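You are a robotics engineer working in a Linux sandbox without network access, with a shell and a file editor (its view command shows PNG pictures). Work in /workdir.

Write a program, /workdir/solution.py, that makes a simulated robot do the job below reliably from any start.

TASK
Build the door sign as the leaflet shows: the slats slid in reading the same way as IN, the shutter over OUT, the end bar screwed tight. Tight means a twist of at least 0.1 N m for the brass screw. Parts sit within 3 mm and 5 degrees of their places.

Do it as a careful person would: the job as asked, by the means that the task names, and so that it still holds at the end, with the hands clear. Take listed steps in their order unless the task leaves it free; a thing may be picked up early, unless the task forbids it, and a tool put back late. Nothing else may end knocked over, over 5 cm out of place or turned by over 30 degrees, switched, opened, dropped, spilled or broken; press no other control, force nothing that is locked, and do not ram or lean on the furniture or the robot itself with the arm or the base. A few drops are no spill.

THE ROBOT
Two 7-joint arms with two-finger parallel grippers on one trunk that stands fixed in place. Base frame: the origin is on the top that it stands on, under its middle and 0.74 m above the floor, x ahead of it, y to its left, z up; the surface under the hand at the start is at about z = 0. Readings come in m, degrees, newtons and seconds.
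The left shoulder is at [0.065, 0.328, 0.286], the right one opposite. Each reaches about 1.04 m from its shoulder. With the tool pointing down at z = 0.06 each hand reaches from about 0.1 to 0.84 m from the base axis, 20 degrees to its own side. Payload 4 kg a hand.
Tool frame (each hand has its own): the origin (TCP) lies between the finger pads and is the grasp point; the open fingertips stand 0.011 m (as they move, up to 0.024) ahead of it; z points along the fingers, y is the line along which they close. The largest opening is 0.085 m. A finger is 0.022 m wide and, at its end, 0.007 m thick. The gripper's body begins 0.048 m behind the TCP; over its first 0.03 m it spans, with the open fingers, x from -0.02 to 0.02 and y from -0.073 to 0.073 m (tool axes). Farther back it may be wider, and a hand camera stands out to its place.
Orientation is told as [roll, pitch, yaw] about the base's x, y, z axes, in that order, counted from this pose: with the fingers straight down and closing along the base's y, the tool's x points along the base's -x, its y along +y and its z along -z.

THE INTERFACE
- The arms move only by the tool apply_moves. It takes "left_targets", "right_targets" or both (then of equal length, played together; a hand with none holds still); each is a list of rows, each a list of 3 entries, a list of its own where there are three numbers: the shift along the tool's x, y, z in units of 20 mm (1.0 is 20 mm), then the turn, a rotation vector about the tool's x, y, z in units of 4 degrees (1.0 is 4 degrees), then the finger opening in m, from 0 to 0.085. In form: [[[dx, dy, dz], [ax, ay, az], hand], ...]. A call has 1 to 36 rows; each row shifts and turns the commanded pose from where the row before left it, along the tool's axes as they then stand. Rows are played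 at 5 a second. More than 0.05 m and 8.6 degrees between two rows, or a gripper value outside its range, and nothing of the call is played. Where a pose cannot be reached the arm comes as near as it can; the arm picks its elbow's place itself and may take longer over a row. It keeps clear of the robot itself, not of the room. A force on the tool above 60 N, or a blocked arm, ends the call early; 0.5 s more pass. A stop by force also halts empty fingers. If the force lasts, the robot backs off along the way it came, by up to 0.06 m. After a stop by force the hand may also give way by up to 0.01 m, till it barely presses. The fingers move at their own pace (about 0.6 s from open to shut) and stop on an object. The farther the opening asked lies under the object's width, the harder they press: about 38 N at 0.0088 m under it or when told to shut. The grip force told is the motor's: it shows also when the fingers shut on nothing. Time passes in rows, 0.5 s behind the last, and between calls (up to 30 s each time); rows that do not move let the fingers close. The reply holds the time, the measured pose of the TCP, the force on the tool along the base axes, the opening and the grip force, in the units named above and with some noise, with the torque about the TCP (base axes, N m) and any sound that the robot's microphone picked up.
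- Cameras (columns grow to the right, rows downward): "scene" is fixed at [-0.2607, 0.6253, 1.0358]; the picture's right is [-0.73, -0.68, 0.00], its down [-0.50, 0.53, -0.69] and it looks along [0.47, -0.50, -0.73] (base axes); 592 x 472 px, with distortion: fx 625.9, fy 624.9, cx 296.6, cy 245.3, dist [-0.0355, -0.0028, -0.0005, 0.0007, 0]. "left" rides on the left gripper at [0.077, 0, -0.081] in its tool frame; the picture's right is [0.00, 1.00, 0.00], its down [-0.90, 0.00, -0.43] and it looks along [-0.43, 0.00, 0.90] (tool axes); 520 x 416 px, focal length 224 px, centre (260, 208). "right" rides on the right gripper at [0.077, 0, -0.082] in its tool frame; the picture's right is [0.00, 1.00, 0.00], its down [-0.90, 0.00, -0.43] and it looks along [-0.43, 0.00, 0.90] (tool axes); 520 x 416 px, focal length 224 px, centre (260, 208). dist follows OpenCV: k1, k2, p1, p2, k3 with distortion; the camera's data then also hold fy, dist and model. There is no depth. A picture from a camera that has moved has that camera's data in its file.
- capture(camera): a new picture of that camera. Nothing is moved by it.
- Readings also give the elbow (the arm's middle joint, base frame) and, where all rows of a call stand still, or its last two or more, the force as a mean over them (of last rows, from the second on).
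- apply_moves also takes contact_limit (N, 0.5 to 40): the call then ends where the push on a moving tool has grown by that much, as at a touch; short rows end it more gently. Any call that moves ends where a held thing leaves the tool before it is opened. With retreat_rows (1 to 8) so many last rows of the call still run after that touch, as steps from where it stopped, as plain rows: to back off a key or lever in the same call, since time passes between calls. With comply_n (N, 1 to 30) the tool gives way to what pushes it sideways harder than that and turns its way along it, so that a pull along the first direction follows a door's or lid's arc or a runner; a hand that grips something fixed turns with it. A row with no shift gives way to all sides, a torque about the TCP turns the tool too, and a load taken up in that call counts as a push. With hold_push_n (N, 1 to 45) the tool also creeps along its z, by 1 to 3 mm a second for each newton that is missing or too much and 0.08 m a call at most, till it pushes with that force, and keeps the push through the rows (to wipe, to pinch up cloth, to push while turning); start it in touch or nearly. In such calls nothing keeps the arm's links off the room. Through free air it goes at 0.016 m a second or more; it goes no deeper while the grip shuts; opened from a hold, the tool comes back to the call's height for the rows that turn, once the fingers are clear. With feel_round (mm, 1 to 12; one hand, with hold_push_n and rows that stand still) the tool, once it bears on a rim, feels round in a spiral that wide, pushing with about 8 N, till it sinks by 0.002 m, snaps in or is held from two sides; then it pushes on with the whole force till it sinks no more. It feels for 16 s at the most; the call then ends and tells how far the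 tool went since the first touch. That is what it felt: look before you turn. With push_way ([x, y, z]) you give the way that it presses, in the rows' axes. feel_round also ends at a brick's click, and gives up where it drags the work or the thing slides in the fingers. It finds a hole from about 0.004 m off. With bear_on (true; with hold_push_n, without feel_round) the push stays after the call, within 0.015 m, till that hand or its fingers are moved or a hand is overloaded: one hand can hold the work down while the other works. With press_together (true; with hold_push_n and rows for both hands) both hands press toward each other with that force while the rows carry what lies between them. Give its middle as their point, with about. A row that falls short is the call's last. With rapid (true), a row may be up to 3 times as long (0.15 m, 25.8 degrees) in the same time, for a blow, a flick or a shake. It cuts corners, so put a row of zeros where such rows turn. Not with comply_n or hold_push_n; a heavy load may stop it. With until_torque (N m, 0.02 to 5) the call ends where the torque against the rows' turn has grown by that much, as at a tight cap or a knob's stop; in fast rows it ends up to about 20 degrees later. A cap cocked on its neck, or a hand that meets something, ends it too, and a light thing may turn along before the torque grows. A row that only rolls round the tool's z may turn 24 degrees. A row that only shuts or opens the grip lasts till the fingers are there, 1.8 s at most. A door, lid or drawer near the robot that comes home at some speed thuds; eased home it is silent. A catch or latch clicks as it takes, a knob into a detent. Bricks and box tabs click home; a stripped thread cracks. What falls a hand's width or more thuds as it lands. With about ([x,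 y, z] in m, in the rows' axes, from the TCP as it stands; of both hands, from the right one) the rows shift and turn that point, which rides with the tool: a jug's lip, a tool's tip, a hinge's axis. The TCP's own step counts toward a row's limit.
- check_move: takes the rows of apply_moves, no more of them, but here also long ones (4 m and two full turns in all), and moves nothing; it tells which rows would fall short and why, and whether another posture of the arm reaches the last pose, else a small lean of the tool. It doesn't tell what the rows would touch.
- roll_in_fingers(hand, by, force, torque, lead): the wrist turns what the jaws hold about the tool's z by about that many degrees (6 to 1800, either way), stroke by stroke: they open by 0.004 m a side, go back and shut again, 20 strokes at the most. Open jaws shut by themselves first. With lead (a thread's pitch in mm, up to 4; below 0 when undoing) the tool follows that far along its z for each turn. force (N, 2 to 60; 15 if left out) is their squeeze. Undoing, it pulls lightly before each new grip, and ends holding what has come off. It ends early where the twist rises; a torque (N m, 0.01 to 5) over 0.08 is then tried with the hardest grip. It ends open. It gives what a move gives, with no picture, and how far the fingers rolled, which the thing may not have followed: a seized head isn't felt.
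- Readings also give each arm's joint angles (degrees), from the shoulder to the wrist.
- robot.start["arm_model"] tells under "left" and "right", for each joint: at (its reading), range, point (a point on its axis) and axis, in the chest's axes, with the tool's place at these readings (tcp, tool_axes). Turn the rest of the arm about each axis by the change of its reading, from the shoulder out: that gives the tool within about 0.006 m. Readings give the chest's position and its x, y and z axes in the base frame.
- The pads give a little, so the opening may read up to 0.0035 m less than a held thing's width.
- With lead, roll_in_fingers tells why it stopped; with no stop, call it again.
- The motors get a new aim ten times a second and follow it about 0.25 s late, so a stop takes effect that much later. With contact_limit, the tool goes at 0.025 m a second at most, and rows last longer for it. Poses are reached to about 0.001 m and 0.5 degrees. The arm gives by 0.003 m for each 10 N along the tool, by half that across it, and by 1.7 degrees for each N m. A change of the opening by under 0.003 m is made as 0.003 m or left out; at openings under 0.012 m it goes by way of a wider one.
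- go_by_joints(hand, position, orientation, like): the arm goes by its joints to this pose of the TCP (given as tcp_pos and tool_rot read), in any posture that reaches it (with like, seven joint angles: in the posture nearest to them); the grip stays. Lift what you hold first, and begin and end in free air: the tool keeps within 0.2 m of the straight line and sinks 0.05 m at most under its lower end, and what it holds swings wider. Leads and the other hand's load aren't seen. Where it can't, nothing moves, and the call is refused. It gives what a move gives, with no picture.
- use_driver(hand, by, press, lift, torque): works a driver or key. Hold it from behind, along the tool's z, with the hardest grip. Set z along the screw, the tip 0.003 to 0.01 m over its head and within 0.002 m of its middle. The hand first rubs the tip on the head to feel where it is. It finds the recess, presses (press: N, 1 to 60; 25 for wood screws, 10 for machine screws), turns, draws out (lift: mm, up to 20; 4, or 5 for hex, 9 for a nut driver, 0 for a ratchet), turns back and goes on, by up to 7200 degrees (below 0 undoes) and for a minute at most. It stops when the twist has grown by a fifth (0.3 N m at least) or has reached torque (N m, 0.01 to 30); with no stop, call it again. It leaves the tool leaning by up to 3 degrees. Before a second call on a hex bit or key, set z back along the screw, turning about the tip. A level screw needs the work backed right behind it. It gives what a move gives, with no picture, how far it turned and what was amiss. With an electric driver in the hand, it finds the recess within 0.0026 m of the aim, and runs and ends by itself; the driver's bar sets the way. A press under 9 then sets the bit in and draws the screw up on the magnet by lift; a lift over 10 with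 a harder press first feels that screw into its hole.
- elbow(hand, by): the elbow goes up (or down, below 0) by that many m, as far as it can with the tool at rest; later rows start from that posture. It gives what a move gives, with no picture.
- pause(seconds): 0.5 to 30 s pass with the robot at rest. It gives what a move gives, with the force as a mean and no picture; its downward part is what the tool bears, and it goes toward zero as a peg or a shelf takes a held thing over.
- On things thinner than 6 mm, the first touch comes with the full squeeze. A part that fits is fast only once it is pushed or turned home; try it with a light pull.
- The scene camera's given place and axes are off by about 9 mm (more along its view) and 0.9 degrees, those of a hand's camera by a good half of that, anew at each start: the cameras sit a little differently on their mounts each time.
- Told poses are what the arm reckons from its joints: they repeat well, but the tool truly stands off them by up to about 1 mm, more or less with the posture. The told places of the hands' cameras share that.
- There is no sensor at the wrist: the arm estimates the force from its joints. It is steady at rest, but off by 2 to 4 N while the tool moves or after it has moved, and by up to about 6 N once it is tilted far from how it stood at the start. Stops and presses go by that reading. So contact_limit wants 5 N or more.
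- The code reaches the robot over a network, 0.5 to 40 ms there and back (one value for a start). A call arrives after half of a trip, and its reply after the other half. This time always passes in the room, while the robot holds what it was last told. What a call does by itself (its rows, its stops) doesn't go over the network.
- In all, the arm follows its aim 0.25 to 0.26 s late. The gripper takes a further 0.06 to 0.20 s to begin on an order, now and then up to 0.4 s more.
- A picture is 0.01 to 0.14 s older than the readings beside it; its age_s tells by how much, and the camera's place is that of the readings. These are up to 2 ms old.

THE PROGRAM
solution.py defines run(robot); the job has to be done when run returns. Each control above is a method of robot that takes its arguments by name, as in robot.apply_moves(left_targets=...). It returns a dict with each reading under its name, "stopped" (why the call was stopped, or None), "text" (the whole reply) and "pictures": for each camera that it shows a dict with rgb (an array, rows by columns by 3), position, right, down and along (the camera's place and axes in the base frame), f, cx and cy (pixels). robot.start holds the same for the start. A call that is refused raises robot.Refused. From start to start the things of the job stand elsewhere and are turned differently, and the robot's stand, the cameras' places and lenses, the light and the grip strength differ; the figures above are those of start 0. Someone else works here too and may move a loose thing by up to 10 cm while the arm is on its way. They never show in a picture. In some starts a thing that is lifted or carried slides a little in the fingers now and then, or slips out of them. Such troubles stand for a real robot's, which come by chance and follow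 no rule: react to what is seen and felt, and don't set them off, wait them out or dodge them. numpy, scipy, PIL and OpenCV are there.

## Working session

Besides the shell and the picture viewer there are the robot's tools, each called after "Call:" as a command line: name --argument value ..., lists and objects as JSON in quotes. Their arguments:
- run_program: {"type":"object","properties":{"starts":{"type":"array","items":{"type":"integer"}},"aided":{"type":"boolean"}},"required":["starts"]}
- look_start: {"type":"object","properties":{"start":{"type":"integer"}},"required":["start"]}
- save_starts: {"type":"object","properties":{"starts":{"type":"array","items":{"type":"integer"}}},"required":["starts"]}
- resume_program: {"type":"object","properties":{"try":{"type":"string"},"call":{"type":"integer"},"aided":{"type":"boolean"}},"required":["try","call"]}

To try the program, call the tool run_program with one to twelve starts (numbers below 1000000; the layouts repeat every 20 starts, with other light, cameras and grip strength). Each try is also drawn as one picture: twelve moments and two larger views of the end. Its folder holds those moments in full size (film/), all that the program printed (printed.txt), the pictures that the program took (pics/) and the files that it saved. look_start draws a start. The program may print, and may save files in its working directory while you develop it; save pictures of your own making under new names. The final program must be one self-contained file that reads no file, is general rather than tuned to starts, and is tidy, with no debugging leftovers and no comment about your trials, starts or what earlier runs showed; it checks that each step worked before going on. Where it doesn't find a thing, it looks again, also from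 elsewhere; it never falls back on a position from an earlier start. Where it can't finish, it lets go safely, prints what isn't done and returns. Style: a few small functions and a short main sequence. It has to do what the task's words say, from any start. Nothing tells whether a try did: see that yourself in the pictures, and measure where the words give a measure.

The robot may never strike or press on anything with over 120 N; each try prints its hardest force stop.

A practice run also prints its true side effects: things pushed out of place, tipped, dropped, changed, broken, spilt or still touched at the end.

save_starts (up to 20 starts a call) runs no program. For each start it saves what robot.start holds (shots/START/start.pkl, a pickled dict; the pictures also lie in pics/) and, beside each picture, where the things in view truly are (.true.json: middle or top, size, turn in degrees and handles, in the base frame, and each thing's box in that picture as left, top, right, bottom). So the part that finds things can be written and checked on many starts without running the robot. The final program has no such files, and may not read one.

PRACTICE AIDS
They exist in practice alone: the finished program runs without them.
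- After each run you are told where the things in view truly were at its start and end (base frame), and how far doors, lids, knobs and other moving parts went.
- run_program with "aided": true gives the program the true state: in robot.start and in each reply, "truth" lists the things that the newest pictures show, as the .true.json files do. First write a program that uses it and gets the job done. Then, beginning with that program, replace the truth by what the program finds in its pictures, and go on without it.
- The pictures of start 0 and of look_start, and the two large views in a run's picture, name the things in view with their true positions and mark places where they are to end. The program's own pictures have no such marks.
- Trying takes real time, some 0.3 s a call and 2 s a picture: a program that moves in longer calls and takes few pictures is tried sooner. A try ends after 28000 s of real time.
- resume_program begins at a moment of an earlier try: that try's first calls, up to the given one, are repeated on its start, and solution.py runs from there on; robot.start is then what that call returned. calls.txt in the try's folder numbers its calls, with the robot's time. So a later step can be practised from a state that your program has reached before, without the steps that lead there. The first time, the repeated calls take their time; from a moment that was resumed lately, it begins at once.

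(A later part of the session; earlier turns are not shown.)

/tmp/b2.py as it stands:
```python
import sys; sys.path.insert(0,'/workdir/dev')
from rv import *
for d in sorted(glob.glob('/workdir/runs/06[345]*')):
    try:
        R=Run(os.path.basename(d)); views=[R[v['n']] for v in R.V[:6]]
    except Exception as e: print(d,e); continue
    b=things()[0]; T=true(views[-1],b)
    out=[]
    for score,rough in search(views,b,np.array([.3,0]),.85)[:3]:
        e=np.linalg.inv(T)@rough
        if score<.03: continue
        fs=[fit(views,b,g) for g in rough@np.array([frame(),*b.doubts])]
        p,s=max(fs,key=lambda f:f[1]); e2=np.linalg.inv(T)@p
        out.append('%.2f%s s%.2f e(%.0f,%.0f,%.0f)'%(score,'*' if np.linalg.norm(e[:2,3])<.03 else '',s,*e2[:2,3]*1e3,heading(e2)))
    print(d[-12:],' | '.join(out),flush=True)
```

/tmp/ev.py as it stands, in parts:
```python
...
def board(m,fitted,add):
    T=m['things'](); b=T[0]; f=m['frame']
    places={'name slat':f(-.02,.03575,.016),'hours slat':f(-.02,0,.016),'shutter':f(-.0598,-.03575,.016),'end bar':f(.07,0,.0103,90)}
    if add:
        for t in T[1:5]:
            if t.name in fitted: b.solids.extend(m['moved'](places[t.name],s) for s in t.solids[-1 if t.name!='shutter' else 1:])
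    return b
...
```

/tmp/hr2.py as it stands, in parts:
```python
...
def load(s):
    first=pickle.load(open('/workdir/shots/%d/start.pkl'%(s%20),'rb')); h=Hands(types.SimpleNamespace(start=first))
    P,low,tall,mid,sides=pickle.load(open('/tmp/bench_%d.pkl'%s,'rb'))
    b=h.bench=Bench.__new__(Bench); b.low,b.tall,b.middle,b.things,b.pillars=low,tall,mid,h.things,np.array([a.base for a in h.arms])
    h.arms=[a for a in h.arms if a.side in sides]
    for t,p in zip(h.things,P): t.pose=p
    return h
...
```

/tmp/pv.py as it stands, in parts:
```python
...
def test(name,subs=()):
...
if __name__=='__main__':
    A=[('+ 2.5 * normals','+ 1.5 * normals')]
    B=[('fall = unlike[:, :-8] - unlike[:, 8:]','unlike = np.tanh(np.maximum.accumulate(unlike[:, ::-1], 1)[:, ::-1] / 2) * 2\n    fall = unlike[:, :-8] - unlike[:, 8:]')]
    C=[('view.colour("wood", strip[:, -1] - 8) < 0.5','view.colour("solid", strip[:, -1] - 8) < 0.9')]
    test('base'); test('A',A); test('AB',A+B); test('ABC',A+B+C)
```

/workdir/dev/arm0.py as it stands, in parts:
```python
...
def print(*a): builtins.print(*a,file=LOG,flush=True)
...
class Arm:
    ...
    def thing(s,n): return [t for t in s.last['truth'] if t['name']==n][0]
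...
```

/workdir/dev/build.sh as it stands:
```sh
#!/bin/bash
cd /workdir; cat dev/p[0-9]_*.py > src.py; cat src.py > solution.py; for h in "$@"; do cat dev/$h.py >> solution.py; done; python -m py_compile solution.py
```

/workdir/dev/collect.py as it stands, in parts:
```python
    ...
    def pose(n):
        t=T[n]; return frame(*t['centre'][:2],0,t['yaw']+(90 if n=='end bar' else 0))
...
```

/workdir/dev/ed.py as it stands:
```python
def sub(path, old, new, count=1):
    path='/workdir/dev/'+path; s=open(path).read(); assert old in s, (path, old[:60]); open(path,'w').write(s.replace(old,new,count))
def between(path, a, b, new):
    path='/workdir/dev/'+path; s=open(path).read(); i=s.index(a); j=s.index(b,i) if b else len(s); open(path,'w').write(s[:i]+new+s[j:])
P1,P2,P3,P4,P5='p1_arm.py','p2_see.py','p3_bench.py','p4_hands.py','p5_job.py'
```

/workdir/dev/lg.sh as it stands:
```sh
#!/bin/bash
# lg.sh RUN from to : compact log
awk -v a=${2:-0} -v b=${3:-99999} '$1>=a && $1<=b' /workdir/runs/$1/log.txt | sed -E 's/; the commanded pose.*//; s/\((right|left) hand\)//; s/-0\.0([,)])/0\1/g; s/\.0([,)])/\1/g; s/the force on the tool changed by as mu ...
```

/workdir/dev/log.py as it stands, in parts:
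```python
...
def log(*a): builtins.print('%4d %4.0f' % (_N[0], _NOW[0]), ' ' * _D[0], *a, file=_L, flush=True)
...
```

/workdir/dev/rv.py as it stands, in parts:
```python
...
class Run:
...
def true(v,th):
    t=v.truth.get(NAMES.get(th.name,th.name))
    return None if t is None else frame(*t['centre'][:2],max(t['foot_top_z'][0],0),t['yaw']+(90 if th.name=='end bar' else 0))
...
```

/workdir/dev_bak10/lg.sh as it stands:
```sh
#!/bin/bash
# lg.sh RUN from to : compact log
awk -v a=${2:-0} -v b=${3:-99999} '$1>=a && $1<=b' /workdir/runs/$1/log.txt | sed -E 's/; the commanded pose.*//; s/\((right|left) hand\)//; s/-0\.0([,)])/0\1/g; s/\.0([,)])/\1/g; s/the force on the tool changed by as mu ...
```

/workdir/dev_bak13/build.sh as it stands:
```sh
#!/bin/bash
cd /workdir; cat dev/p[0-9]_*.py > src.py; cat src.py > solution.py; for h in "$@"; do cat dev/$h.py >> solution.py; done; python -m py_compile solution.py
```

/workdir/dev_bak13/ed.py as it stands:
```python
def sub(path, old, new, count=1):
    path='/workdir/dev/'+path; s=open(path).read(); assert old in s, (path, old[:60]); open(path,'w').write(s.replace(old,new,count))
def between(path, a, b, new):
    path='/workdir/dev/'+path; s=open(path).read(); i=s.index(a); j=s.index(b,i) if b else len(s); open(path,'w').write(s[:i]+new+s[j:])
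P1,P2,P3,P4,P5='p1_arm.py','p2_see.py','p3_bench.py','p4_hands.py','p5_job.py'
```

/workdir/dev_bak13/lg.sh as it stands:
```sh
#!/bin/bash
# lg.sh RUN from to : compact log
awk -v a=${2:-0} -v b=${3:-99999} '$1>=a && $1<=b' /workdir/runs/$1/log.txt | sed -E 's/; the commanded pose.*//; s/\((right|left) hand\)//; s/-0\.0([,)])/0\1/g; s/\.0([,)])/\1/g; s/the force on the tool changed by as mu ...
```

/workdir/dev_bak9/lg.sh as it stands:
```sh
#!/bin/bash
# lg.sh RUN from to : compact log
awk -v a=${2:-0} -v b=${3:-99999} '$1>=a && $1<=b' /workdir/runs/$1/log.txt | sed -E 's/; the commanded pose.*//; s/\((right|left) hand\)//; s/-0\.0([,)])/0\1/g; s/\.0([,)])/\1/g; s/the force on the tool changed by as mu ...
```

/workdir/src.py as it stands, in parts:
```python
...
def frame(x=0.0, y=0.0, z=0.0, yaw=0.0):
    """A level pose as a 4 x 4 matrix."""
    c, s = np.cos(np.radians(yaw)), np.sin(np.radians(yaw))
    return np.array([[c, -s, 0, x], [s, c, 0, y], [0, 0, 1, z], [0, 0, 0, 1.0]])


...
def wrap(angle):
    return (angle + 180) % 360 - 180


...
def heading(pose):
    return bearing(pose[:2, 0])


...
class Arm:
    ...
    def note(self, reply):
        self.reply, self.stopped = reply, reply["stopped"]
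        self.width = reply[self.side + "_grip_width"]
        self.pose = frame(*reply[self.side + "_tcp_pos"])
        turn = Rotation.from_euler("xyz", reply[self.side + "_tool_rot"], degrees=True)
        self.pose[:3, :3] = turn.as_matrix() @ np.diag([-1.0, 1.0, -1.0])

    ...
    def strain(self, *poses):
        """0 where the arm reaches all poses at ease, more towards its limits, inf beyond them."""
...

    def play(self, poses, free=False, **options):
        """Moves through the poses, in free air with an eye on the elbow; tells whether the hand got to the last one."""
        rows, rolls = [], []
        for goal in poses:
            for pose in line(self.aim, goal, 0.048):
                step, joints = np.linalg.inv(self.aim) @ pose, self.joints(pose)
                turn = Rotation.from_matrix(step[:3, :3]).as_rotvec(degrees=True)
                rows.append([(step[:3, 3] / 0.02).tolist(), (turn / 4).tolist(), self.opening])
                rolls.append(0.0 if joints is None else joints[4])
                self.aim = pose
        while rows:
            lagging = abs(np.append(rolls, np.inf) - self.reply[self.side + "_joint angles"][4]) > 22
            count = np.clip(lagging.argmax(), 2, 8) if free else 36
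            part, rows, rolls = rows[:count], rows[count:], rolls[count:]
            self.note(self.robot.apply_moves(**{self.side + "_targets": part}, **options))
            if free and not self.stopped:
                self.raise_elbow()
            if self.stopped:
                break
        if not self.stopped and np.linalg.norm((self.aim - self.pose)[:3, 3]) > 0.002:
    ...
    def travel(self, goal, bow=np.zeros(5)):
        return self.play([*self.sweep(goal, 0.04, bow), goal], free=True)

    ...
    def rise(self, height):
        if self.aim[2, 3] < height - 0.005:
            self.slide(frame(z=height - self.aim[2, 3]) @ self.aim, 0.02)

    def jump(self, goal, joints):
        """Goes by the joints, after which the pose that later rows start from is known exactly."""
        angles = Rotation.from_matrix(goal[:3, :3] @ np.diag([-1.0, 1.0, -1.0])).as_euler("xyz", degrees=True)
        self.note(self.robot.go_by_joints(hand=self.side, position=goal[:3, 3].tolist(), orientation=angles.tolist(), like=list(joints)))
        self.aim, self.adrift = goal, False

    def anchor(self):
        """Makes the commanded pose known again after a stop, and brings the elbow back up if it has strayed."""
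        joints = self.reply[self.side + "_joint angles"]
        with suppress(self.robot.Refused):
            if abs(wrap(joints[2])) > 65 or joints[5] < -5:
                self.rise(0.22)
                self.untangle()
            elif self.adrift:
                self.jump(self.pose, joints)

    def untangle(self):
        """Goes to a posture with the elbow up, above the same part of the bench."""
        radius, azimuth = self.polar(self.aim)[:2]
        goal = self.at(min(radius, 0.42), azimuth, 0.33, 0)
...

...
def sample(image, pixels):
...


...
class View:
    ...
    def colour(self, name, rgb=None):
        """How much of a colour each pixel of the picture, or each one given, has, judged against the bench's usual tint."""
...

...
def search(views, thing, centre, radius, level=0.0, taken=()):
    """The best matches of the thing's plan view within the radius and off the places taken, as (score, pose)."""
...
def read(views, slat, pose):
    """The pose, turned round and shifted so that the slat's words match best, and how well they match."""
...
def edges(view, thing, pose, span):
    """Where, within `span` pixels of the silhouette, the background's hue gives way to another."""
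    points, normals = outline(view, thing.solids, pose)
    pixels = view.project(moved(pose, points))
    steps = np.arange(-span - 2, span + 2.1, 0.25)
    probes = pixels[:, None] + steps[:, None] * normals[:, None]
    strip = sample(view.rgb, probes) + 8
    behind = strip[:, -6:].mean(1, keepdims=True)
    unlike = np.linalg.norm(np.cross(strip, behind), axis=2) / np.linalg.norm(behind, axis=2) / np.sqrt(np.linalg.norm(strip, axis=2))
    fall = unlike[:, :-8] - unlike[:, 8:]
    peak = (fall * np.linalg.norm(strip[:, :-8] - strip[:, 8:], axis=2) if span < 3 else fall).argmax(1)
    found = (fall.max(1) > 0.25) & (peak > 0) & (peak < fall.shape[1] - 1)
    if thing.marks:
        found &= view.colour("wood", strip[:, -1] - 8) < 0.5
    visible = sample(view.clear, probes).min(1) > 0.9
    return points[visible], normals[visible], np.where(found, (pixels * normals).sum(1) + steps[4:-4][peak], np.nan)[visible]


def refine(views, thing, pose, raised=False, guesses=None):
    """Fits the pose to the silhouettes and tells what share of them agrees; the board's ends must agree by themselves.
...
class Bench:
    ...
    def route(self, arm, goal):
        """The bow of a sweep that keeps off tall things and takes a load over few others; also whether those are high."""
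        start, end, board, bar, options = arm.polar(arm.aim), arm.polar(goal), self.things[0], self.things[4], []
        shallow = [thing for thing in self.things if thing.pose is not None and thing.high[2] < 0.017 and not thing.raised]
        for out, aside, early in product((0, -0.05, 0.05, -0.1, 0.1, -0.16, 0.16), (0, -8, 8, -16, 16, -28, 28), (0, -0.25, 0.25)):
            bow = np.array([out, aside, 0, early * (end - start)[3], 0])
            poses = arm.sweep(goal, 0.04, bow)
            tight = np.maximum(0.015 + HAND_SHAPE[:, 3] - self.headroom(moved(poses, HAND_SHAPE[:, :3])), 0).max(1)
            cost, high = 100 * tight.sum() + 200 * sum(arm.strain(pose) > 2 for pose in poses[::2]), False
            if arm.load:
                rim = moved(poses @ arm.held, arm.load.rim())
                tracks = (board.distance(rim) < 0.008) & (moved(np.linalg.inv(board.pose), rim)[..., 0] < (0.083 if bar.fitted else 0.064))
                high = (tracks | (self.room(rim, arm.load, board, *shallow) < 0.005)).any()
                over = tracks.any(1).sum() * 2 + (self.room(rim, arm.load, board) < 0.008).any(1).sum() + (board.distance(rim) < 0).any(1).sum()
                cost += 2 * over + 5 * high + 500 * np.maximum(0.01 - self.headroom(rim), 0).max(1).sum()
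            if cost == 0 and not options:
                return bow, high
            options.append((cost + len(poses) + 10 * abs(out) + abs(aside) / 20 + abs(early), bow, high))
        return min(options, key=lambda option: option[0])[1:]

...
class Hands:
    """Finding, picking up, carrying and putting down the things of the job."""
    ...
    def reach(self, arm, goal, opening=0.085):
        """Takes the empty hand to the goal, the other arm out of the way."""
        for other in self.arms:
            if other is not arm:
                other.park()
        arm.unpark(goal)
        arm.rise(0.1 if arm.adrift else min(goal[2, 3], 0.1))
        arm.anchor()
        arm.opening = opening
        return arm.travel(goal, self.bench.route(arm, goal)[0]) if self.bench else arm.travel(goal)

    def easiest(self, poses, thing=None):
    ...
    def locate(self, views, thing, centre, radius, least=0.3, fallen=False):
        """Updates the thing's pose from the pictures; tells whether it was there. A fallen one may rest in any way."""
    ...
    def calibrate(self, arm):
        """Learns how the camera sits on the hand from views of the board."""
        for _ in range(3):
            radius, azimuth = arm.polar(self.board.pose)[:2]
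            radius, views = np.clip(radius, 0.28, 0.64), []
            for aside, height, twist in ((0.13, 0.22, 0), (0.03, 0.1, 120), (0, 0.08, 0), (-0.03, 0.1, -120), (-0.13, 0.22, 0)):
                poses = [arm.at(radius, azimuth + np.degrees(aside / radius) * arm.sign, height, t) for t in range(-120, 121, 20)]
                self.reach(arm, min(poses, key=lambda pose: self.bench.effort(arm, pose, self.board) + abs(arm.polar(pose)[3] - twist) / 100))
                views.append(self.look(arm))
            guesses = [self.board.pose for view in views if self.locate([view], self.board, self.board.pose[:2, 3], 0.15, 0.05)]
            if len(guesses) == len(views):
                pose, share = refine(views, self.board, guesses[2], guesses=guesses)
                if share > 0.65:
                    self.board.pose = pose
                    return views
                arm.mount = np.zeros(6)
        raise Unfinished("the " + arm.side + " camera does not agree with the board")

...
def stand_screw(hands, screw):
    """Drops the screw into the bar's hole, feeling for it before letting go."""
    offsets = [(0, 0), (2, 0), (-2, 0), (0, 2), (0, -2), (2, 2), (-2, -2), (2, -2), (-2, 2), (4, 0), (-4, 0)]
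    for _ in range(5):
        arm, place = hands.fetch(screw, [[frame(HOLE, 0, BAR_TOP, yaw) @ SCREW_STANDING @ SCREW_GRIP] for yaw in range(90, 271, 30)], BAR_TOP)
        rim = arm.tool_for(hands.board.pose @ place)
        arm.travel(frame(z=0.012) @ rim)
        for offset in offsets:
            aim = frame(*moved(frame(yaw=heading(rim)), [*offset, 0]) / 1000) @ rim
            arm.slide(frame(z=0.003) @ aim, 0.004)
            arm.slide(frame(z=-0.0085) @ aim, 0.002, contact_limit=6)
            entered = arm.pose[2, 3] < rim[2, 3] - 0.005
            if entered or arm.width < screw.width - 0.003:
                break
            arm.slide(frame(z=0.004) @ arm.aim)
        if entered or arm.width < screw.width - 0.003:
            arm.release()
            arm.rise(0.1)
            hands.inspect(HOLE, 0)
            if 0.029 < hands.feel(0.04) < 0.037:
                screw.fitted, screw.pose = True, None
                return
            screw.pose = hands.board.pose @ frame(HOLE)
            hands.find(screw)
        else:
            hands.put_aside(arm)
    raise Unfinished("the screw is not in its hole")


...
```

```bash
cd /workdir/dev; cat > e.py <<'E'
from ed import *
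sub(P2,"+ 2.5 * normals","+ 1.5 * normals")
sub(P2,'''    fall = unlike[:, :-8]''','''    unlike = np.tanh(np.maximum.accumulate(unlike[:, ::-1], 1)[:, ::-1] / 2) * 2
    fall = unlike[:, :-8]''')
sub(P2,'''    if thing.marks:
        found &= view.colour("wood", strip[:, -1] - 8) < 0.5
''','''    if thing.name == "board":
        found &= view.colour("solid", strip[:, -1] - 8) < 0.9
''')
sub(P2,'''the background's hue gives way to another."""''','''the background's hue first gives way to another."""''')
sub(P1,'''    def anchor(self):
        """Makes the commanded pose known again after a stop, and brings the elbow back up if it has strayed."""
        joints = self.reply[self.side + "_joint angles"]
        with suppress(self.robot.Refused):
            if abs(wrap(joints[2])) > 65 or joints[5] < -5:
                self.rise(0.22)
                self.untangle()
            elif self.adrift:
                self.jump(self.pose, joints)
''','''    def anchor(self):
        """Makes the commanded pose known again after a stop, and sets the elbow and the wrist right if they have strayed."""
        with suppress(self.robot.Refused):
            if abs(wrap(self.angles[2])) > 65 or self.flipped:
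                self.rise(0.22)
                self.untangle()
            elif self.adrift:
                self.jump(self.pose, self.angles)
''')
sub(P1,'''        self.width = reply[self.side + "_grip_width"]
''','''        self.width, self.angles = reply[self.side + "_grip_width"], reply[self.side + "_joint angles"]
        self.flipped = self.angles[5] < -5
''')
sub(P1,'''self.reply[self.side + "_joint angles"][4]) > 22''','''self.angles[4]) > 22''')
sub(P3,'''        for out, aside, early in product((0, -0.05, 0.05, -0.1, 0.1, -0.16, 0.16), (0, -8, 8, -16, 16, -28, 28), (0, -0.25, 0.25)):
            bow = np.array([out, aside, 0, early * (end - start)[3], 0])
''','''        leans = (0, -12, -25) if max(start[4], end[4]) > 10 else (0,)
        for out, aside, early, lean in product((0, -0.05, 0.05, -0.1, 0.1, -0.16, 0.16), (0, -8, 8, -16, 16, -28, 28), (0, -0.25, 0.25), leans):
            bow = np.array([out, aside, 0, early * (end - start)[3], lean])
''')
sub(P3,'''            cost, high = 100 * tight.sum() + 200 * sum(arm.strain(pose) > 2 for pose in poses[::2]), False
''','''            cost, high = 100 * tight.sum() + arm.hardship(poses[::2]), False
''')
sub(P1,'''    def play(self, poses, free=False''','''    def hardship(self, poses):
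        """What it costs to pass through the poses: much near the arm's limits, and where the forearm would have to spin."""
        rolls = [joints[4] for joints in map(self.joints, poses) if joints is not None]
        return 200 * sum(self.strain(pose) > 2 for pose in poses) + 2 * np.maximum(abs(wrap(np.diff(rolls))) - 30, 0).sum()

    def play(self, poses, free=False''')
sub(P4,'''        arm.rise(0.1 if arm.adrift else min(goal[2, 3], 0.1))
        arm.anchor()
        arm.opening = opening
        return arm.travel(goal, self.bench.route(arm, goal)[0]) if self.bench else arm.travel(goal)
''','''        for _ in range(2):
            arm.rise(0.1 if arm.adrift else min(goal[2, 3], 0.1))
            arm.anchor()
            arm.opening = opening
            arrived = arm.travel(goal, self.bench.route(arm, goal)[0]) if self.bench else arm.travel(goal)
            if not arm.flipped:
                break
        return arrived
''')
sub(P4,'''        for _ in range(3):
            if arm.load:
                thing.pose = footprint''','''        for attempt in range(4):
            if arm.load and attempt > 1:
                arm.anchor()
            if arm.load:
                thing.pose = footprint''')
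sub(P5,'''        arm.travel(frame(z=0.012) @ rim)
        for offset in offsets:
''','''        entered = False
        for offset in offsets if arm.travel(frame(z=0.012) @ rim) else ():
''')
E
python3 e.py; cd ..; dev/build.sh log; cat /tmp/pv.py; cat /tmp/ev.py | head -60
```

```text
import os; os.environ['OMP_NUM_THREADS']='1'
import sys,re,pickle,types; sys.path.insert(0,'/workdir/dev'); sys.path.insert(0,'/workdir')
import numpy as np, src, cv2
cv2.setNumThreads(1)
from multiprocessing import Pool
D=pickle.load(open('/tmp/partviews.pkl','rb'))
SRC=open('/workdir/src.py').read()
def one(a):
    i,off=a; x=D[i]; f=M['frame']; th=[t for t in M['things']() if t.name==x['name']][0]
    if 'standing' in x['note'] or 'facedown' in x['note']: th.assume(th.postures[1])
    x['view'].clear=x['view'].clear.astype(np.float32)
    p,s=M['fit']([x['view']],th,x['pose']@f(*off))
    e=np.linalg.inv(p@f(.011*(th.top<.005)))@x['T']; a=M['heading'](e); a=M['wrap'](2*a)/2
    return s/th.least,e[0,3]*1e3,e[1,3]*1e3,0 if th.name=='screw' else a
def test(name,subs=()):
    global M; s=SRC
    for a,b in subs: assert a in s,a; s=s.replace(a,b)
    M={}; exec(s,M)
    rs=np.random.RandomState(0); offs=[(rs.randn()*.001,rs.randn()*.001,0,rs.randn()*1.5) for _ in D]
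    with Pool(2) as P: r=np.array(P.map(one,list(enumerate(offs)),8))
    print(name)
    for g in ('name slat','hours slat','shutter','end bar','screw','screwdriver'):
        k=np.array([x['name']==g for x in D]); ok=k&(r[:,0]>1)
        print('  %-11s fail %d/%d share/least p5 %.2f p50 %.2f | rms x %.2f y %.2f yaw %.2f max %s'%(g,(k&~ok).sum(),k.sum(),*np.percentile(r[k,0],[5,50]),*np.sqrt((r[ok,1:]**2).mean(0)),abs(r[ok,1:]).max(0).round(1)),flush=True)
    return r
if __name__=='__main__':
    A=[('+ 2.5 * normals','+ 1.5 * normals')]
    B=[('fall = unlike[:, :-8] - unlike[:, 8:]','unlike = np.tanh(np.maximum.accumulate(unlike[:, ::-1], 1)[:, ::-1] / 2) * 2\n    fall = unlike[:, :-8] - unlike[:, 8:]')]
    C=[('view.colour("wood", strip[:, -1] - 8) < 0.5','view.colour("solid", strip[:, -1] - 8) < 0.9')]
    test('base'); test('A',A); test('AB',A+B); test('ABC',A+B+C)
import os; os.environ['OMP_NUM_THREADS']='1'
import sys,re,pickle,types; sys.path.insert(0,'/workdir/dev'); sys.path.insert(0,'/workdir')
import numpy as np, src, cv2
cv2.setNumThreads(1)
from multiprocessing import Pool
D=pickle.load(open('/tmp/boardviews.pkl','rb'))
for x in D: x['view'].clear=x['view'].clear.astype(np.float32)
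SRC=open('/workdir/src.py').read()
def module(subs):
    s=SRC
    for a,b in subs: assert a in s,a; s=s.replace(a,b)
    m={}; exec(s,m); return m
def board(m,fitted,add):
    T=m['things'](); b=T[0]; f=m['frame']
    places={'name slat':f(-.02,.03575,.016),'hours slat':f(-.02,0,.016),'shutter':f(-.0598,-.03575,.016),'end bar':f(.07,0,.0103,90)}
    if add:
        for t in T[1:5]:
            if t.name in fitted: b.solids.extend(m['moved'](places[t.name],s) for s in t.solids[-1 if t.name!='shutter' else 1:])
    return b
def one(a):
    i,off=a; x=D[i]; b=board(M,x['fitted'],ADD); f=M['frame']
    p,s=M['refine']([x['view']],b,x['T']@f(*off))
    e=np.linalg.inv(x['T']@f(.07))@p@f(.07)
    return s,e[0,3]*1e3,e[1,3]*1e3,M['heading'](e)
def test(name,subs=(),add=True,far=False):
    global M,ADD; M=module(subs); ADD=add
    rs=np.random.RandomState(0); offs=[(rs.randn()*.002,rs.randn()*.002,0,rs.randn()*1.5) for _ in D]
    if far: offs=[(*(rs.uniform(.015,.07)*np.array([np.cos(a),np.sin(a)])*[1,rs.rand()<.5]),0,rs.randn()*8*(rs.rand()<.5)) for a in rs.uniform(0,6.28,len(D))]
    with Pool(2) as P: r=np.array(P.map(one,list(enumerate(offs)),8))
    print(name)
    err=np.hypot(r[:,1],r[:,2])
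    for g,k in (('driver',[x['load']=='screwdriver' for x in D]),('empty',[x['load'] is None for x in D]),('other',[x['load'] not in (None,'screwdriver') for x in D])):
        k=np.array(k); ok=k&(r[:,0]>.55)
        if far: print('  %-7s accepted %d wrong %d worst wrong share %s'%(g,ok.sum(),(ok&(err>3)).sum(),np.round(np.sort(r[k&(err>3),0])[-4:],2)))
        else: print('  %-7s fail %d/%d share p1 %.2f p5 %.2f p50 %.2f | err p50 %.2f p95 %.2f max %.1f | yaw p95 %.2f max %.1f'%(g,(k&~ok).sum(),k.sum(),*np.percentile(r[k,0],[1,5,50]),*np.percentile(err[ok],[50,95,100]),*np.percentile(abs(r[ok,3]),[95,100])),flush=True)
    return r
if __name__=='__main__':
    test('base',add=False); test('fitted')
    A=[('+ 2.5 * normals','+ 1.5 * normals')]
    test('fitted 1.5',A)
    for c in (3,2):
        test('clip %s'%c,A+[('fall = unlike[:, :-8] - unlike[:, 8:]','unlike = np.tanh(unlike / %s) * %s if span > 3 else unlike\n    fall = unlike[:, :-8] - unlike[:, 8:]'%(c,c))])
```

```bash
cd /tmp; cat > t1.py <<'E'
import pv
pv.test('now')
pv.test('wood for driver',[('''    visible = sample(view.clear, probes)''','''    if thing.name == "screwdriver":
        found &= view.colour("wood", strip[:, -1] - 8) < 0.5
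    visible = sample(view.clear, probes)''')])
E
time python3 t1.py; time python3 /tmp/sv2.py '069*'
```

```text
now
  name slat   fail 0/102 share/least p5 1.30 p50 1.42 | rms x 0.60 y 0.59 yaw 0.43 max [1.6 1.7 2.8]
  hours slat  fail 0/102 share/least p5 1.31 p50 1.46 | rms x 1.16 y 0.82 yaw 0.30 max [2.2 2.1 0.8]
  shutter     fail 0/102 share/least p5 1.73 p50 2.16 | rms x 2.33 y 19.46 yaw 4.90 max [ 22.2 196.3  49.3]
  end bar     fail 0/102 share/least p5 1.65 p50 2.23 | rms x 0.97 y 0.55 yaw 0.41 max [2.9 1.8 1.2]
  screw       fail 0/98 share/least p5 2.11 p50 2.44 | rms x 0.83 y 0.58 yaw 0.00 max [1.9 2.7 0. ]
  screwdriver fail 0/120 share/least p5 1.84 p50 2.33 | rms x 1.96 y 0.71 yaw 0.76 max [4.4 1.9 2. ]
wood for driver
  name slat   fail 0/102 share/least p5 1.30 p50 1.42 | rms x 0.60 y 0.59 yaw 0.43 max [1.6 1.7 2.8]
  hours slat  fail 0/102 share/least p5 1.31 p50 1.46 | rms x 1.16 y 0.82 yaw 0.30 max [2.2 2.1 0.8]
  shutter     fail 0/102 share/least p5 1.73 p50 2.16 | rms x 2.33 y 19.46 yaw 4.90 max [ 22.2 196.3  49.3]
  end bar     fail 0/102 share/least p5 1.65 p50 2.23 | rms x 0.97 y 0.55 yaw 0.41 max [2.9 1.8 1.2]
  screw       fail 0/98 share/least p5 2.11 p50 2.44 | rms x 0.83 y 0.58 yaw 0.00 max [1.9 2.7 0. ]
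  screwdriver fail 0/120 share/least p5 1.84 p50 2.33 | rms x 1.96 y 0.71 yaw 0.76 max [4.4 1.9 2. ]
069_start122 
069_start123 
069_start124 screww(1,-1,-64)
069_start125 
069_start127 screww(-1,0,64)
069_start133 
069_start141 shutter(-25,-190,-49) end ba MISSING screw MISSING
069_start146 screww(-0,-1,-63)
069_start149 screww(0,1,-64)
069_start150 
069_start154 screww(-1,0,64)
069_start158 screww(0,0,-63)
real	0m46.683s
user	1m22.102s
sys	0m7.923s

real	4m24.377s
user	4m38.725s
sys	0m6.773s
```

```bash
cd /tmp; sed -i 's/06\[345\]/069/' b2.py; time python3 b2.py; cat > cal.py <<'E'
import sys; sys.path.insert(0,'/workdir/dev'); sys.path.insert(0,'/tmp')
from rv import *
import re
for d in sorted(glob.glob('/workdir/runs/'+sys.argv[1])):
    R=Run(os.path.basename(d)); log=open(d+'/log.txt').read().split('\n')
    first=pickle.load(open('/workdir/shots/%d/start.pkl'%(int(d.split('start')[1])%20),'rb'))
    for l in log:
        if 'calibrate ->' not in l: continue
        n=int(l.split()[0]); old=np.array(eval(re.search(r'(\[-?[\d.]+, [^\]]*\])',l).group(1)))
        views=[R[v['n']] for v in R.V if v['n']<=n][-5:]
        arm=views[0].arm; arm.mount=np.zeros(6)
        for v in views: v.arm=arm
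        h=Hands(types.SimpleNamespace(start=first)); T=true(views[-1],h.board); h.board.pose=T@frame(.005,.005,0,1)
        guesses=[h.board.pose for v in views if h.locate([v],h.board,h.board.pose[:2,3],.15,.05)]
        if len(guesses)<5: print(d[-12:],'guesses',len(guesses)); continue
        p,s=refine(views,h.board,guesses[2],guesses=guesses); e=np.linalg.inv(T)@p
        print(d[-12:],arm.side,'s%.2f'%s,'e(%.1f,%.1f,%.1f)'%(*e[:2,3]*1e3,heading(e)),'dmount',np.round(arm.mount*1e3-old,1).tolist(),flush=True)
E
time python3 cal.py '069*'
```

```text
069_start122 0.48* s0.50 e(-4,-5,-1) | 0.29* s0.50 e(-4,-5,-1) | 0.24 s0.18 e(-60,-56,90)
069_start123 0.39* s0.48 e(3,-6,1) | 0.22* s0.48 e(3,-6,1) | 0.22 s0.48 e(2,-6,1)
069_start124 0.59* s0.48 e(-0,4,-1) | 0.33 s0.48 e(-0,4,-1) | 0.25* s0.38 e(-0,2,2)
069_start125 0.26* s0.38 e(11,-15,0) | 0.20 s0.14 e(13,-17,16) | 0.19* s0.38 e(11,-15,-0)
069_start127 0.52* s0.54 e(-3,-4,-1) | 0.29 s0.53 e(-3,-4,-1) | 0.24* s0.54 e(-3,-4,-1)
069_start133 0.66* s0.55 e(1,-1,0) | 0.26* s0.55 e(1,-1,0) | 0.23* s0.56 e(1,-1,0)
069_start141 0.68* s0.26 e(-8,-1,0) | 0.33 s0.26 e(-8,-1,0) | 0.23* s0.28 e(-9,7,0)
069_start146 0.53* s0.51 e(-2,4,0) | 0.27* s0.51 e(-2,4,0) | 0.22* s0.50 e(-3,4,0)
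069_start149 0.48* s0.69 e(-3,-1,1) | 0.28 s0.69 e(-3,-1,1) | 0.24 s0.19 e(-58,-52,91)
069_start150 0.47* s0.44 e(4,2,1) | 0.26* s0.44 e(4,2,1) | 0.22* s0.32 e(3,2,-3)
069_start154 0.43* s0.40 e(4,-6,0) | 0.26* s0.20 e(-1,4,-6) | 0.25 s0.40 e(4,-6,0)
069_start158 0.50* s0.55 e(4,1,0) | 0.27* s0.55 e(4,1,0) | 0.22 s0.21 e(56,55,-90)
069_start122 left s0.91 e(0.1,0.1,-0.5) dmount [0.1, -0.3, 0.2, 1.8, 0.0, -0.1]
069_start122 right s0.94 e(0.6,0.3,-0.2) dmount [0.2, -0.1, 0.1, 1.0, 0.7, 0.9]
069_start123 left s0.89 e(0.5,0.1,0.6) dmount [-0.0, 0.1, -0.3, 0.5, -0.1, -3.4]
069_start123 right s0.93 e(-0.4,-0.6,0.3) dmount [0.1, -0.1, -0.1, 0.9, 0.3, 0.8]
069_start124 left s0.90 e(-0.8,-0.3,0.3) dmount [0.2, 0.8, -0.1, -2.0, 0.5, 1.7]
069_start124 right s0.96 e(0.1,0.1,-0.2) dmount [0.1, -0.0, -0.1, 1.0, 0.2, 0.1]
069_start125 left s0.92 e(0.7,-0.2,-0.5) dmount [-0.1, 0.1, 0.1, -0.5, -0.4, 0.2]
069_start125 right s0.94 e(0.2,0.1,-0.7) dmount [0.1, 0.1, 0.4, -0.6, 0.1, -0.4]
069_start127 left s0.97 e(-0.6,-0.5,-0.1) dmount [0.0, 0.3, 0.1, -0.7, 0.2, -0.2]
069_start127 right s0.99 e(-0.5,-0.6,-0.5) dmount [0.0, 0.1, 0.1, -0.2, 0.0, -0.5]
069_start133 left s0.93 e(-0.4,-0.7,-0.4) dmount [0.2, -0.2, 0.1, 1.7, 0.9, 1.9]
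069_start133 right s0.91 e(-0.2,-0.0,-0.6) dmount [0.0, 0.0, 0.1, 0.3, -0.3, -0.7]
069_start141 right s0.97 e(0.3,-0.6,0.3) dmount [0.1, 0.0, 0.1, 0.2, 0.2, 0.1]
069_start146 left s0.95 e(0.4,0.0,0.4) dmount [0.4, 0.7, -0.2, -1.6, -0.0, -0.2]
069_start146 right s0.92 e(0.6,0.3,0.1) dmount [0.1, 0.5, 0.6, -1.8, -0.0, 2.0]
069_start149 left s0.96 e(0.6,-0.3,0.4) dmount [0.1, 0.1, 0.1, 0.1, 0.2, 0.1]
069_start149 right s0.98 e(0.5,0.4,0.3) dmount [0.1, -0.2, 0.1, 1.5, 0.2, -0.6]
069_start150 left s0.94 e(0.4,-0.1,0.2) dmount [0.0, 0.4, -0.0, -0.7, 0.5, -0.1]
069_start150 right s0.97 e(-0.1,-0.5,-0.1) dmount [-0.0, -0.1, 0.1, 0.9, -0.1, -1.9]
069_start154 left s0.90 e(0.5,0.1,0.7) dmount [-0.1, 0.3, 0.1, -0.6, -0.2, 1.0]
069_start154 right s0.98 e(-0.6,-0.4,0.3) dmount [-0.1, -0.2, 0.1, 0.9, -0.3, -0.6]
069_start158 left s0.91 e(-0.3,-0.1,-0.2) dmount [0.5, 0.7, 0.1, -2.1, 2.2, -0.8]
069_start158 right s0.97 e(-0.4,0.1,-0.4) dmount [-0.0, -0.2, -0.0, 1.3, -0.1, -0.5]
real	0m44.258s
user	0m43.951s
sys	0m1.057s

real	1m35.457s
user	1m40.818s
sys	0m1.652s
```

```bash
cd /workdir; W=170 dev/lg.sh 069_start141 0 200 | head -70
```

```text
0 0 survey 
1 8 untangle L -> None left
2 14 untangle R -> None right
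18 28 locate [6] board [0.3, 0.0] 0.85 0.06 OK (160.7,-582,0,113.4) true(11.1,0.3,12,-0.4) tilt0
26 44 calibrate R
43 66 elbow right [-40, 20, 33, 134, -21, 30, -36] 
45 69 elbow right [-32, 20, 39, 135, -25, 32, -91] 
52 76 locate [v32] board [0.161, -0.582] 0.15 0.05 OK (153.9,-572.1,0,113.1) true(-0.7,-2,12,-0.1) tilt0
52 76 locate [v36] board [0.154, -0.572] 0.15 0.05 OK (153.3,-576.3,0,113.5) true(2.9,-4.2,12,-0.5) tilt0
52 76 locate [v40] board [0.153, -0.576] 0.15 0.05 OK (164.9,-565.3,0,113.5) true(-2.5,10.9,12,-0.5) tilt0
52 76 locate [v47] board [0.165, -0.565] 0.15 0.05 OK (153.3,-588.3,0,113.7) true(13.9,-9,12,-0.7) tilt0
52 76 locate [v52] board [0.153, -0.588] 0.15 0.05 OK (169,-560.3,0,113.5) true(-5.6,16.6,12,-0.5) tilt0
52 76 calibrate -> [5] [5.414, 4.926, -13.898, 1.677, -3.335, -4.891](156.5,-571.6,0,113.3) true(-0.2,0.6,12,-0.3) tilt0
52 76 locate [8] name slat [0.156, -0.572] 0.55 0.1 OK (435.3,-446.4,0,-104) true(-0.5,0.6,6,0) tilt0
52 76 locate [8] hours slat [0.156, -0.572] 0.55 0.1 OK (305.7,-577.6,0,-82.6) true(0.5,0.2,6,-0.4) tilt0
52 76 locate [8] shutter [0.156, -0.572] 0.55 0.1 OK (316.7,-432.7,0,45) true(-26.7,-190,11,-50) tilt0
52 76 locate [8] end bar [0.156, -0.572] 0.55 0.1 NO 
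52 76 find end bar
63 99 follow [v55,v59,v63] OK s0.88 (156.2,-571.5,0,113.4) true(-0.4,0.4,12,-0.4) tilt0
63 99 locate [v55,v59,v63] end bar [0.156, -0.572] 0.25 0.22 True NO 
76 116 follow [v68,v72,v76] OK s0.89 (155.9,-571.8,0,113.4) true(-0.2,0,12,-0.4) tilt0
76 116 locate [v68,v72,v76] end bar [0.156, -0.472] 0.25 0.22 True NO 
89 133 follow [v81,v85,v89] OK s0.85 (156.1,-572,0,113.3) true(0.1,0.1,12,-0.3) tilt0
89 133 locate [v81,v85,v89] end bar [0.256, -0.572] 0.25 0.22 True OK (390.2,-311.4,10.5,174.5 p3) true(53.8,118.4,-5.1,49.6 p-2) tilt0
89 133 locate [8] screw [0.156, -0.572] 0.55 0.1 NO 
89 133 find screw
101 149 follow [v93,v97,v101] OK s0.90 (156.3,-571.5,0,113.3) true(-0.3,0.5,12,-0.3) tilt0
101 149 locate [v93,v97,v101] screw [0.156, -0.572] 0.25 0.22 True OK (146.5,-698.3,9.1,23.4 p3) true(161.4,-233.5,-15.2,-113.3 p1) tilt82
101 149 locate [8] screwdriver [0.156, -0.571] 0.55 0.1 OK (337.6,-293.7,0,161.3) true(-0.2,-0.8,15,0.7) tilt0
101 149 clear_lane 
101 149 pick R board (0,0,38.7,180)
105 166 locate [v105] board [0.156, -0.571] 0.13 OK (157.1,-571.5,0,113.2) true(0,1.2,12,-0.2) tilt0
105 166 confirm v105 board OK s0.82 (157.1,-571.5,0,113.3) true(0,1.2,12,-0.3) tilt0
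107 168 confirm v107 board OK s0.88 (156.4,-571.4,0,113.3) true(-0.4,0.6,12,-0.3) tilt0
110 172 confirm v110 board OK s0.97 (156.8,-573.3,0,112.8) true(0.6,0.6,12,0.2) tilt0
110 172 close_on R board (0,0,38.7,180) OK w45.9 f32.5
110 172 pick OK 
118 186 elbow right [-43, 24, 31, 122, -19, 40, -55] 
120 187 follow [v120] OK s0.78 (158.7,-679.5,0,38.2) true(-0.2,0.8,12,-0.2) tilt0
120 187 inspect 0 0 -> v120 
120 187 start_in_track name slat 0.03575 0.0005
120 187 bring name slat [[(145.3,35.8,44.5,180)]] None
120 187 pick R name slat (0,0,28,180)
125 197 elbow right [-32, 29, -20, 112, 14, 42, 79] 
126 197 locate [v126] name slat [0.435, -0.446] 0.13 OK (435.1,-445.6,0,-103.9) true(0.1,1,6,-0.1) tilt0
126 197 confirm v126 name slat OK s0.77 (435.1,-445.6,0,-103.9) true(0.2,0.9,6,-0.1) tilt0
128 199 confirm v128 name slat OK s0.83 (435.2,-445.6,0,-103.9) true(0.2,0.9,6,-0.1) tilt0
131 202 confirm v131 name slat OK s0.89 (436.1,-445.5,0,-104) true(0.5,0.1,6,0) tilt0
131 202 close_on R name slat (0,0,28,180) OK w25.1 f32.5
131 202 pick OK 
131 202 carry R (266.5,-549.2,44.5,-141.8)
131 202 route [[0, 0, 0, 0, 0.0],True]
133 206 ! r wanted (266.5,-549.2,65.6,-141.8) at (404.9,-477.1,65.7,32.4) w0.0 stopped in row 7 : the held thing left the tool
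134 208 find name slat
147 220 follow [v139,v143,v147] OK s0.78 (157.8,-678.3,0,37.4) true(-0.3,-0.7,12,0.6) tilt0
147 220 locate [v139,v143,v147] name slat [0.405, -0.477] 0.25 0.22 True OK (410.7,-465.4,0,-133.8) true(-0.4,-0.1,6,-0.2) tilt0
147 220 carry NO 
147 220 bring -> [R,(145.3,35.7,16.5,0)] 
147 220 bring name slat [[(145.3,35.8,44.5,180)]] None
147 220 pick R name slat (0,0,28,180)
152 232 locate [v152] name slat [0.411, -0.465] 0.13 OK (411.3,-464.6,0,-133.9) true(0.5,0,6,-0.1) tilt0
152 232 confirm v152 name slat OK s0.70 (411.3,-464.6,0,-133.9) true(0.4,0,6,-0.1) tilt0
154 233 confirm v154 name slat OK s0.82 (411,-464.5,0,-133.8) true(0.3,0.4,6,-0.2) tilt0
157 236 confirm v157 name slat OK s0.87 (410.7,-464.6,0,-134) true(-0.7,-0.2,6,0) tilt0
157 236 close_on R name slat (0,0,28,180) OK w24.8 f32.5
157 236 pick OK 
157 236 carry R (267.3,-549.4,44.5,-142.6)
157 236 route [[0.05, 8, 0, 0, 0.0],True]
161 244 ! r wanted (267.3,-549.4,67.6,-142.6) at (373.7,-522.8,68.4,-76) w0.0 stopped in row 5 : the held thing left the tool
162 246 find name slat
```

View /workdir/runs/069_start141/film.png

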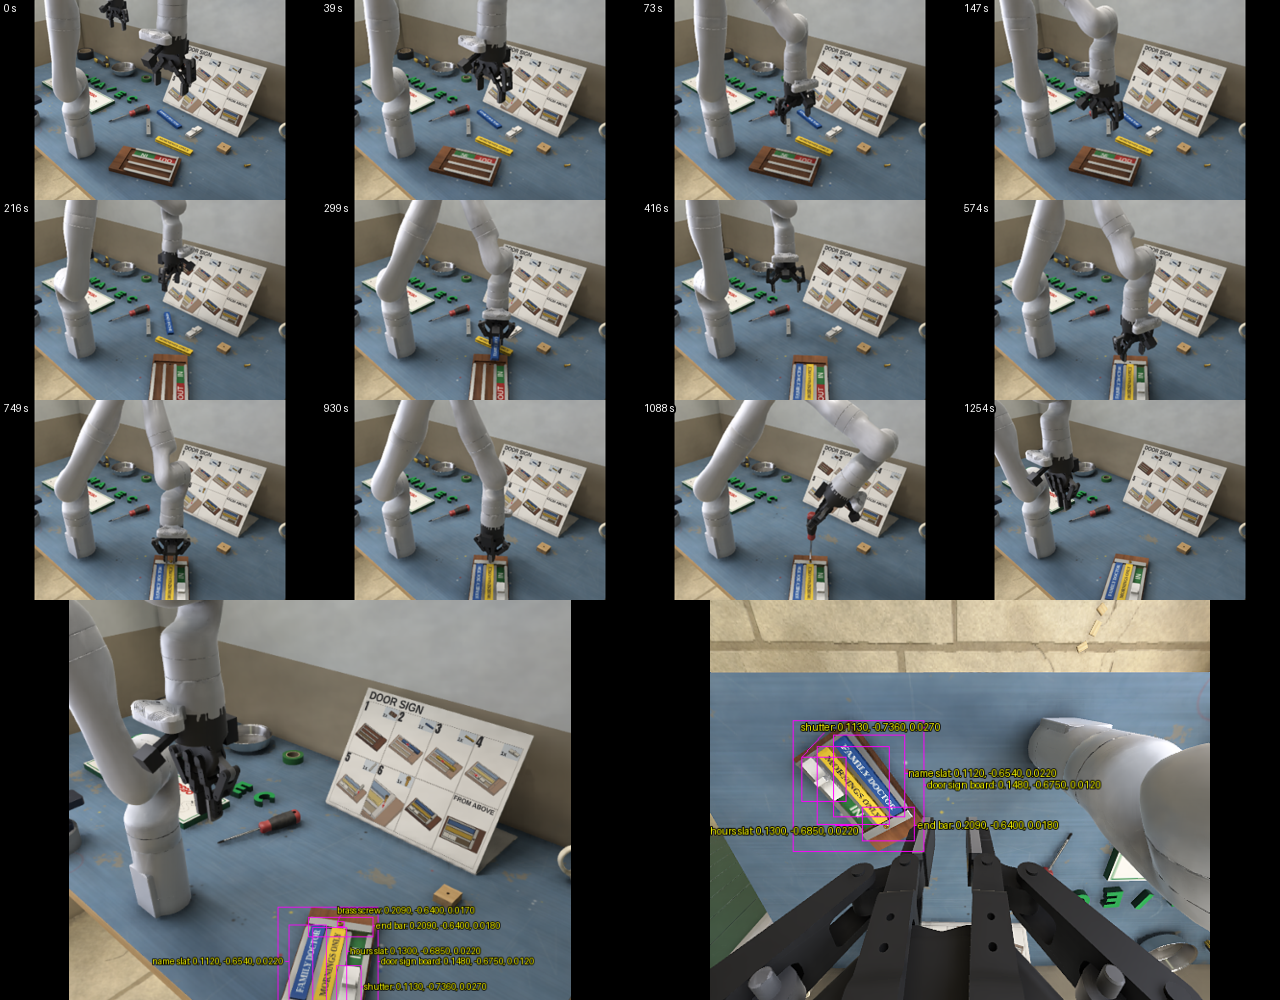

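```bash
cd /workdir; W=150 dev/lg.sh 069_start141 290 700 | grep -E "locate|find|bring|pick [LR]|close_on|shove|!" | head -90
```

```text
291 399 bring shutter [[(105.5,-35.8,44.5,180)]] None
291 399 pick R shutter (0,0,28,180)
293 401 locate [v293] shutter [0.317, -0.433] 0.13 NO (316.7,-432.7,0,45) true(-26.7,-190,11,-50) tilt0
295 403 close_on R shutter (0,0,28,180) NO w39.1 f0.0
296 404 find shutter
309 418 locate [v301,v305,v309] shutter [0.311, -0.43] 0.25 0.22 True OK (431.2,-586.4,0,-5) true(0.8,0.4,11,0) tilt0
309 418 bring -> [R,(106.5,-35.9,16.5,0.3)] 
309 418 bring shutter [[(105.5,-35.8,44.5,180)]] None
309 418 pick R shutter (-13.5,0,28,0)
313 428 locate [v313] shutter [0.431, -0.586] 0.13 OK (432,-584.7,0,-4.6) true(0.1,-1.3,11,-0.4) tilt0
318 432 close_on R shutter (-13.5,0,28,0) OK w25.1 f32.8
324 442 bring -> [R,(92,-35.8,16.5,180)] 
324 442 bring shutter [[(105.5,-35.8,44.5,180)]] None
324 442 pick R shutter (0,0,28,0)
326 442 locate [v326] shutter [0.424, -0.473] 0.13 OK (422.8,-471.2,0,0.5) true(1.2,-0.8,11,-0.5) tilt0
331 447 close_on R shutter (0,0,28,0) OK w24.8 f32.7
338 456 bring -> [R,(105.5,-35.7,16.5,180)] 
352 476 bring end bar [[(70,0,50.5,-90)],[(70,0,50.5,90)]] 0.0103
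352 476 pick R end bar (0,0,32.2,180)
356 483 find end bar
370 497 locate [v361,v366,v370] end bar [0.39, -0.311] 0.25 0.22 True OK (324.8,-423.9,3.8,-136.0 p-6) true(-0.5,0.2,4.1,0.0 p6) tilt0
370 497 bring -> [R,(70.2,-0.1,18.3,89.8)] 
370 497 bring end bar [[(70,0,50.5,-90)],[(70,0,50.5,90)]] 0.0103
370 497 pick R end bar (0,0,32.2,180)
379 510 close_on R end bar (0,0,32.2,180) OK w16.7 f32.7
380 512 ! r wanted (325.4,-423.7,75.6,44.4 p6) at (325.6,-423.6,76.5,44.4 p7) w0.0 stopped in row 6 : the held thing left the tool
381 514 find end bar
394 526 locate [v386,v390,v394] end bar [0.326, -0.424] 0.25 0.22 True OK (323.3,-422,0,-135.7) true(0.2,1.2,8,-0.3) tilt0
394 526 bring -> [R,(70,0.4,18.3,90.2)] 
394 526 bring end bar [[(70,0,50.5,-90)],[(70,0,50.5,90)]] 0.0103
394 526 pick R end bar (0,0,34.5,180)
399 536 locate [v399] end bar [0.323, -0.422] 0.13 OK (324.7,-422.4,0,-135.6) true(0.9,0,8,-0.4) tilt0
404 541 close_on R end bar (0,0,34.5,180) OK w16.7 f32.8
410 550 bring -> [R,(70,0,16,90)] 
422 569 bring screw [7] 0.026
422 569 pick R screw (0,0,26.3,180)
433 582 close_on R screw (0,0,26.3,180) NO w24.8 f0.1
434 583 find screw
447 596 locate [v439,v443,v447] screw [0.141, -0.707] 0.25 0.22 True OK (388.3,-840.4,0,-24.8) true(-0.7,0.8,4,-65.2) tilt82
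447 596 bring -> [R,(70.7,-4.4,41.9,90.3 p32)] 
447 596 bring screw [7] 0.026
447 596 pick R screw (0,0,26.3,0)
452 608 locate [v452] screw [0.388, -0.84] 0.13 OK (387.7,-839.2,0,-26.5) true(0.3,0.3,4,-63.5) tilt82
457 612 close_on R screw (0,0,26.3,0) OK w10.5 f33.0
464 622 bring -> [R,(66.4,2.1,41.9,150.0 p-32)] 
464 622 bring screw [7] 0.026
464 622 pick R screw (-11.5,0,25,0.0 p50)
470 629 locate [v470] screw [0.393, -0.834] 0.13 OK (393.8,-832.2,0,28.5) true(-0.9,-0.7,4,-62.5) tilt82
475 633 close_on R screw (-11.5,0,25,0.0 p50) OK w10.5 f32.8
485 645 bring -> [R,(70,5.1,49.3,-90.0 p-82)] 
614 954 bring screwdriver None
614 954 pick R screwdriver (-60,0,27.5,180)
618 960 locate [v618] screwdriver [0.338, -0.294] 0.13 OK (339.3,-293.5,0,161) true(1.4,0,15,1) tilt0
623 965 close_on R screwdriver (-60,0,27.5,180) OK w33.5 f33.4
627 973 ! r wanted (305.4,-923.3,67.6,-180) at (321.5,-469,67.4,-60.3) w0.0 stopped in row 5 : the held thing left the tool
628 974 find screwdriver
640 986 locate [v632,v636,v640] screwdriver [0.321, -0.469] 0.25 0.22 True OK (291.4,-406.2,0,129) true(1.3,-1.8,15,-1) tilt22
640 986 bring -> [R,(195.4,38.4,190.3,18.4 p32)] 
640 986 bring screwdriver None
640 986 pick R screwdriver (-49.4,0,26.7,180.0 p-20)
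643 992 locate [v643] screwdriver [0.291, -0.406] 0.13 OK (291.9,-406.3,0,128.7) true(1.8,-1.5,15,-0.7) tilt22
648 998 close_on R screwdriver (-49.4,0,26.7,180.0 p-20) OK w33.2 f32.4
657 1014 bring -> [R,(108.9,-14.6,166,-132.0 p12)] 
657 1014 bring screwdriver None
657 1014 pick R screwdriver (-78.6,0,23.4,0.0 p55)
670 1029 locate [v670] screwdriver [0.364, -0.923] 0.13 OK (364.1,-923.2,0,1) true(1.9,-0.8,15,-1) tilt22
675 1034 close_on R screwdriver (-78.6,0,23.4,0.0 p55) OK w33.5 f32.4
681 1042 bring -> [R,(129.9,25.2,102,-27.0 p-87)] 
```

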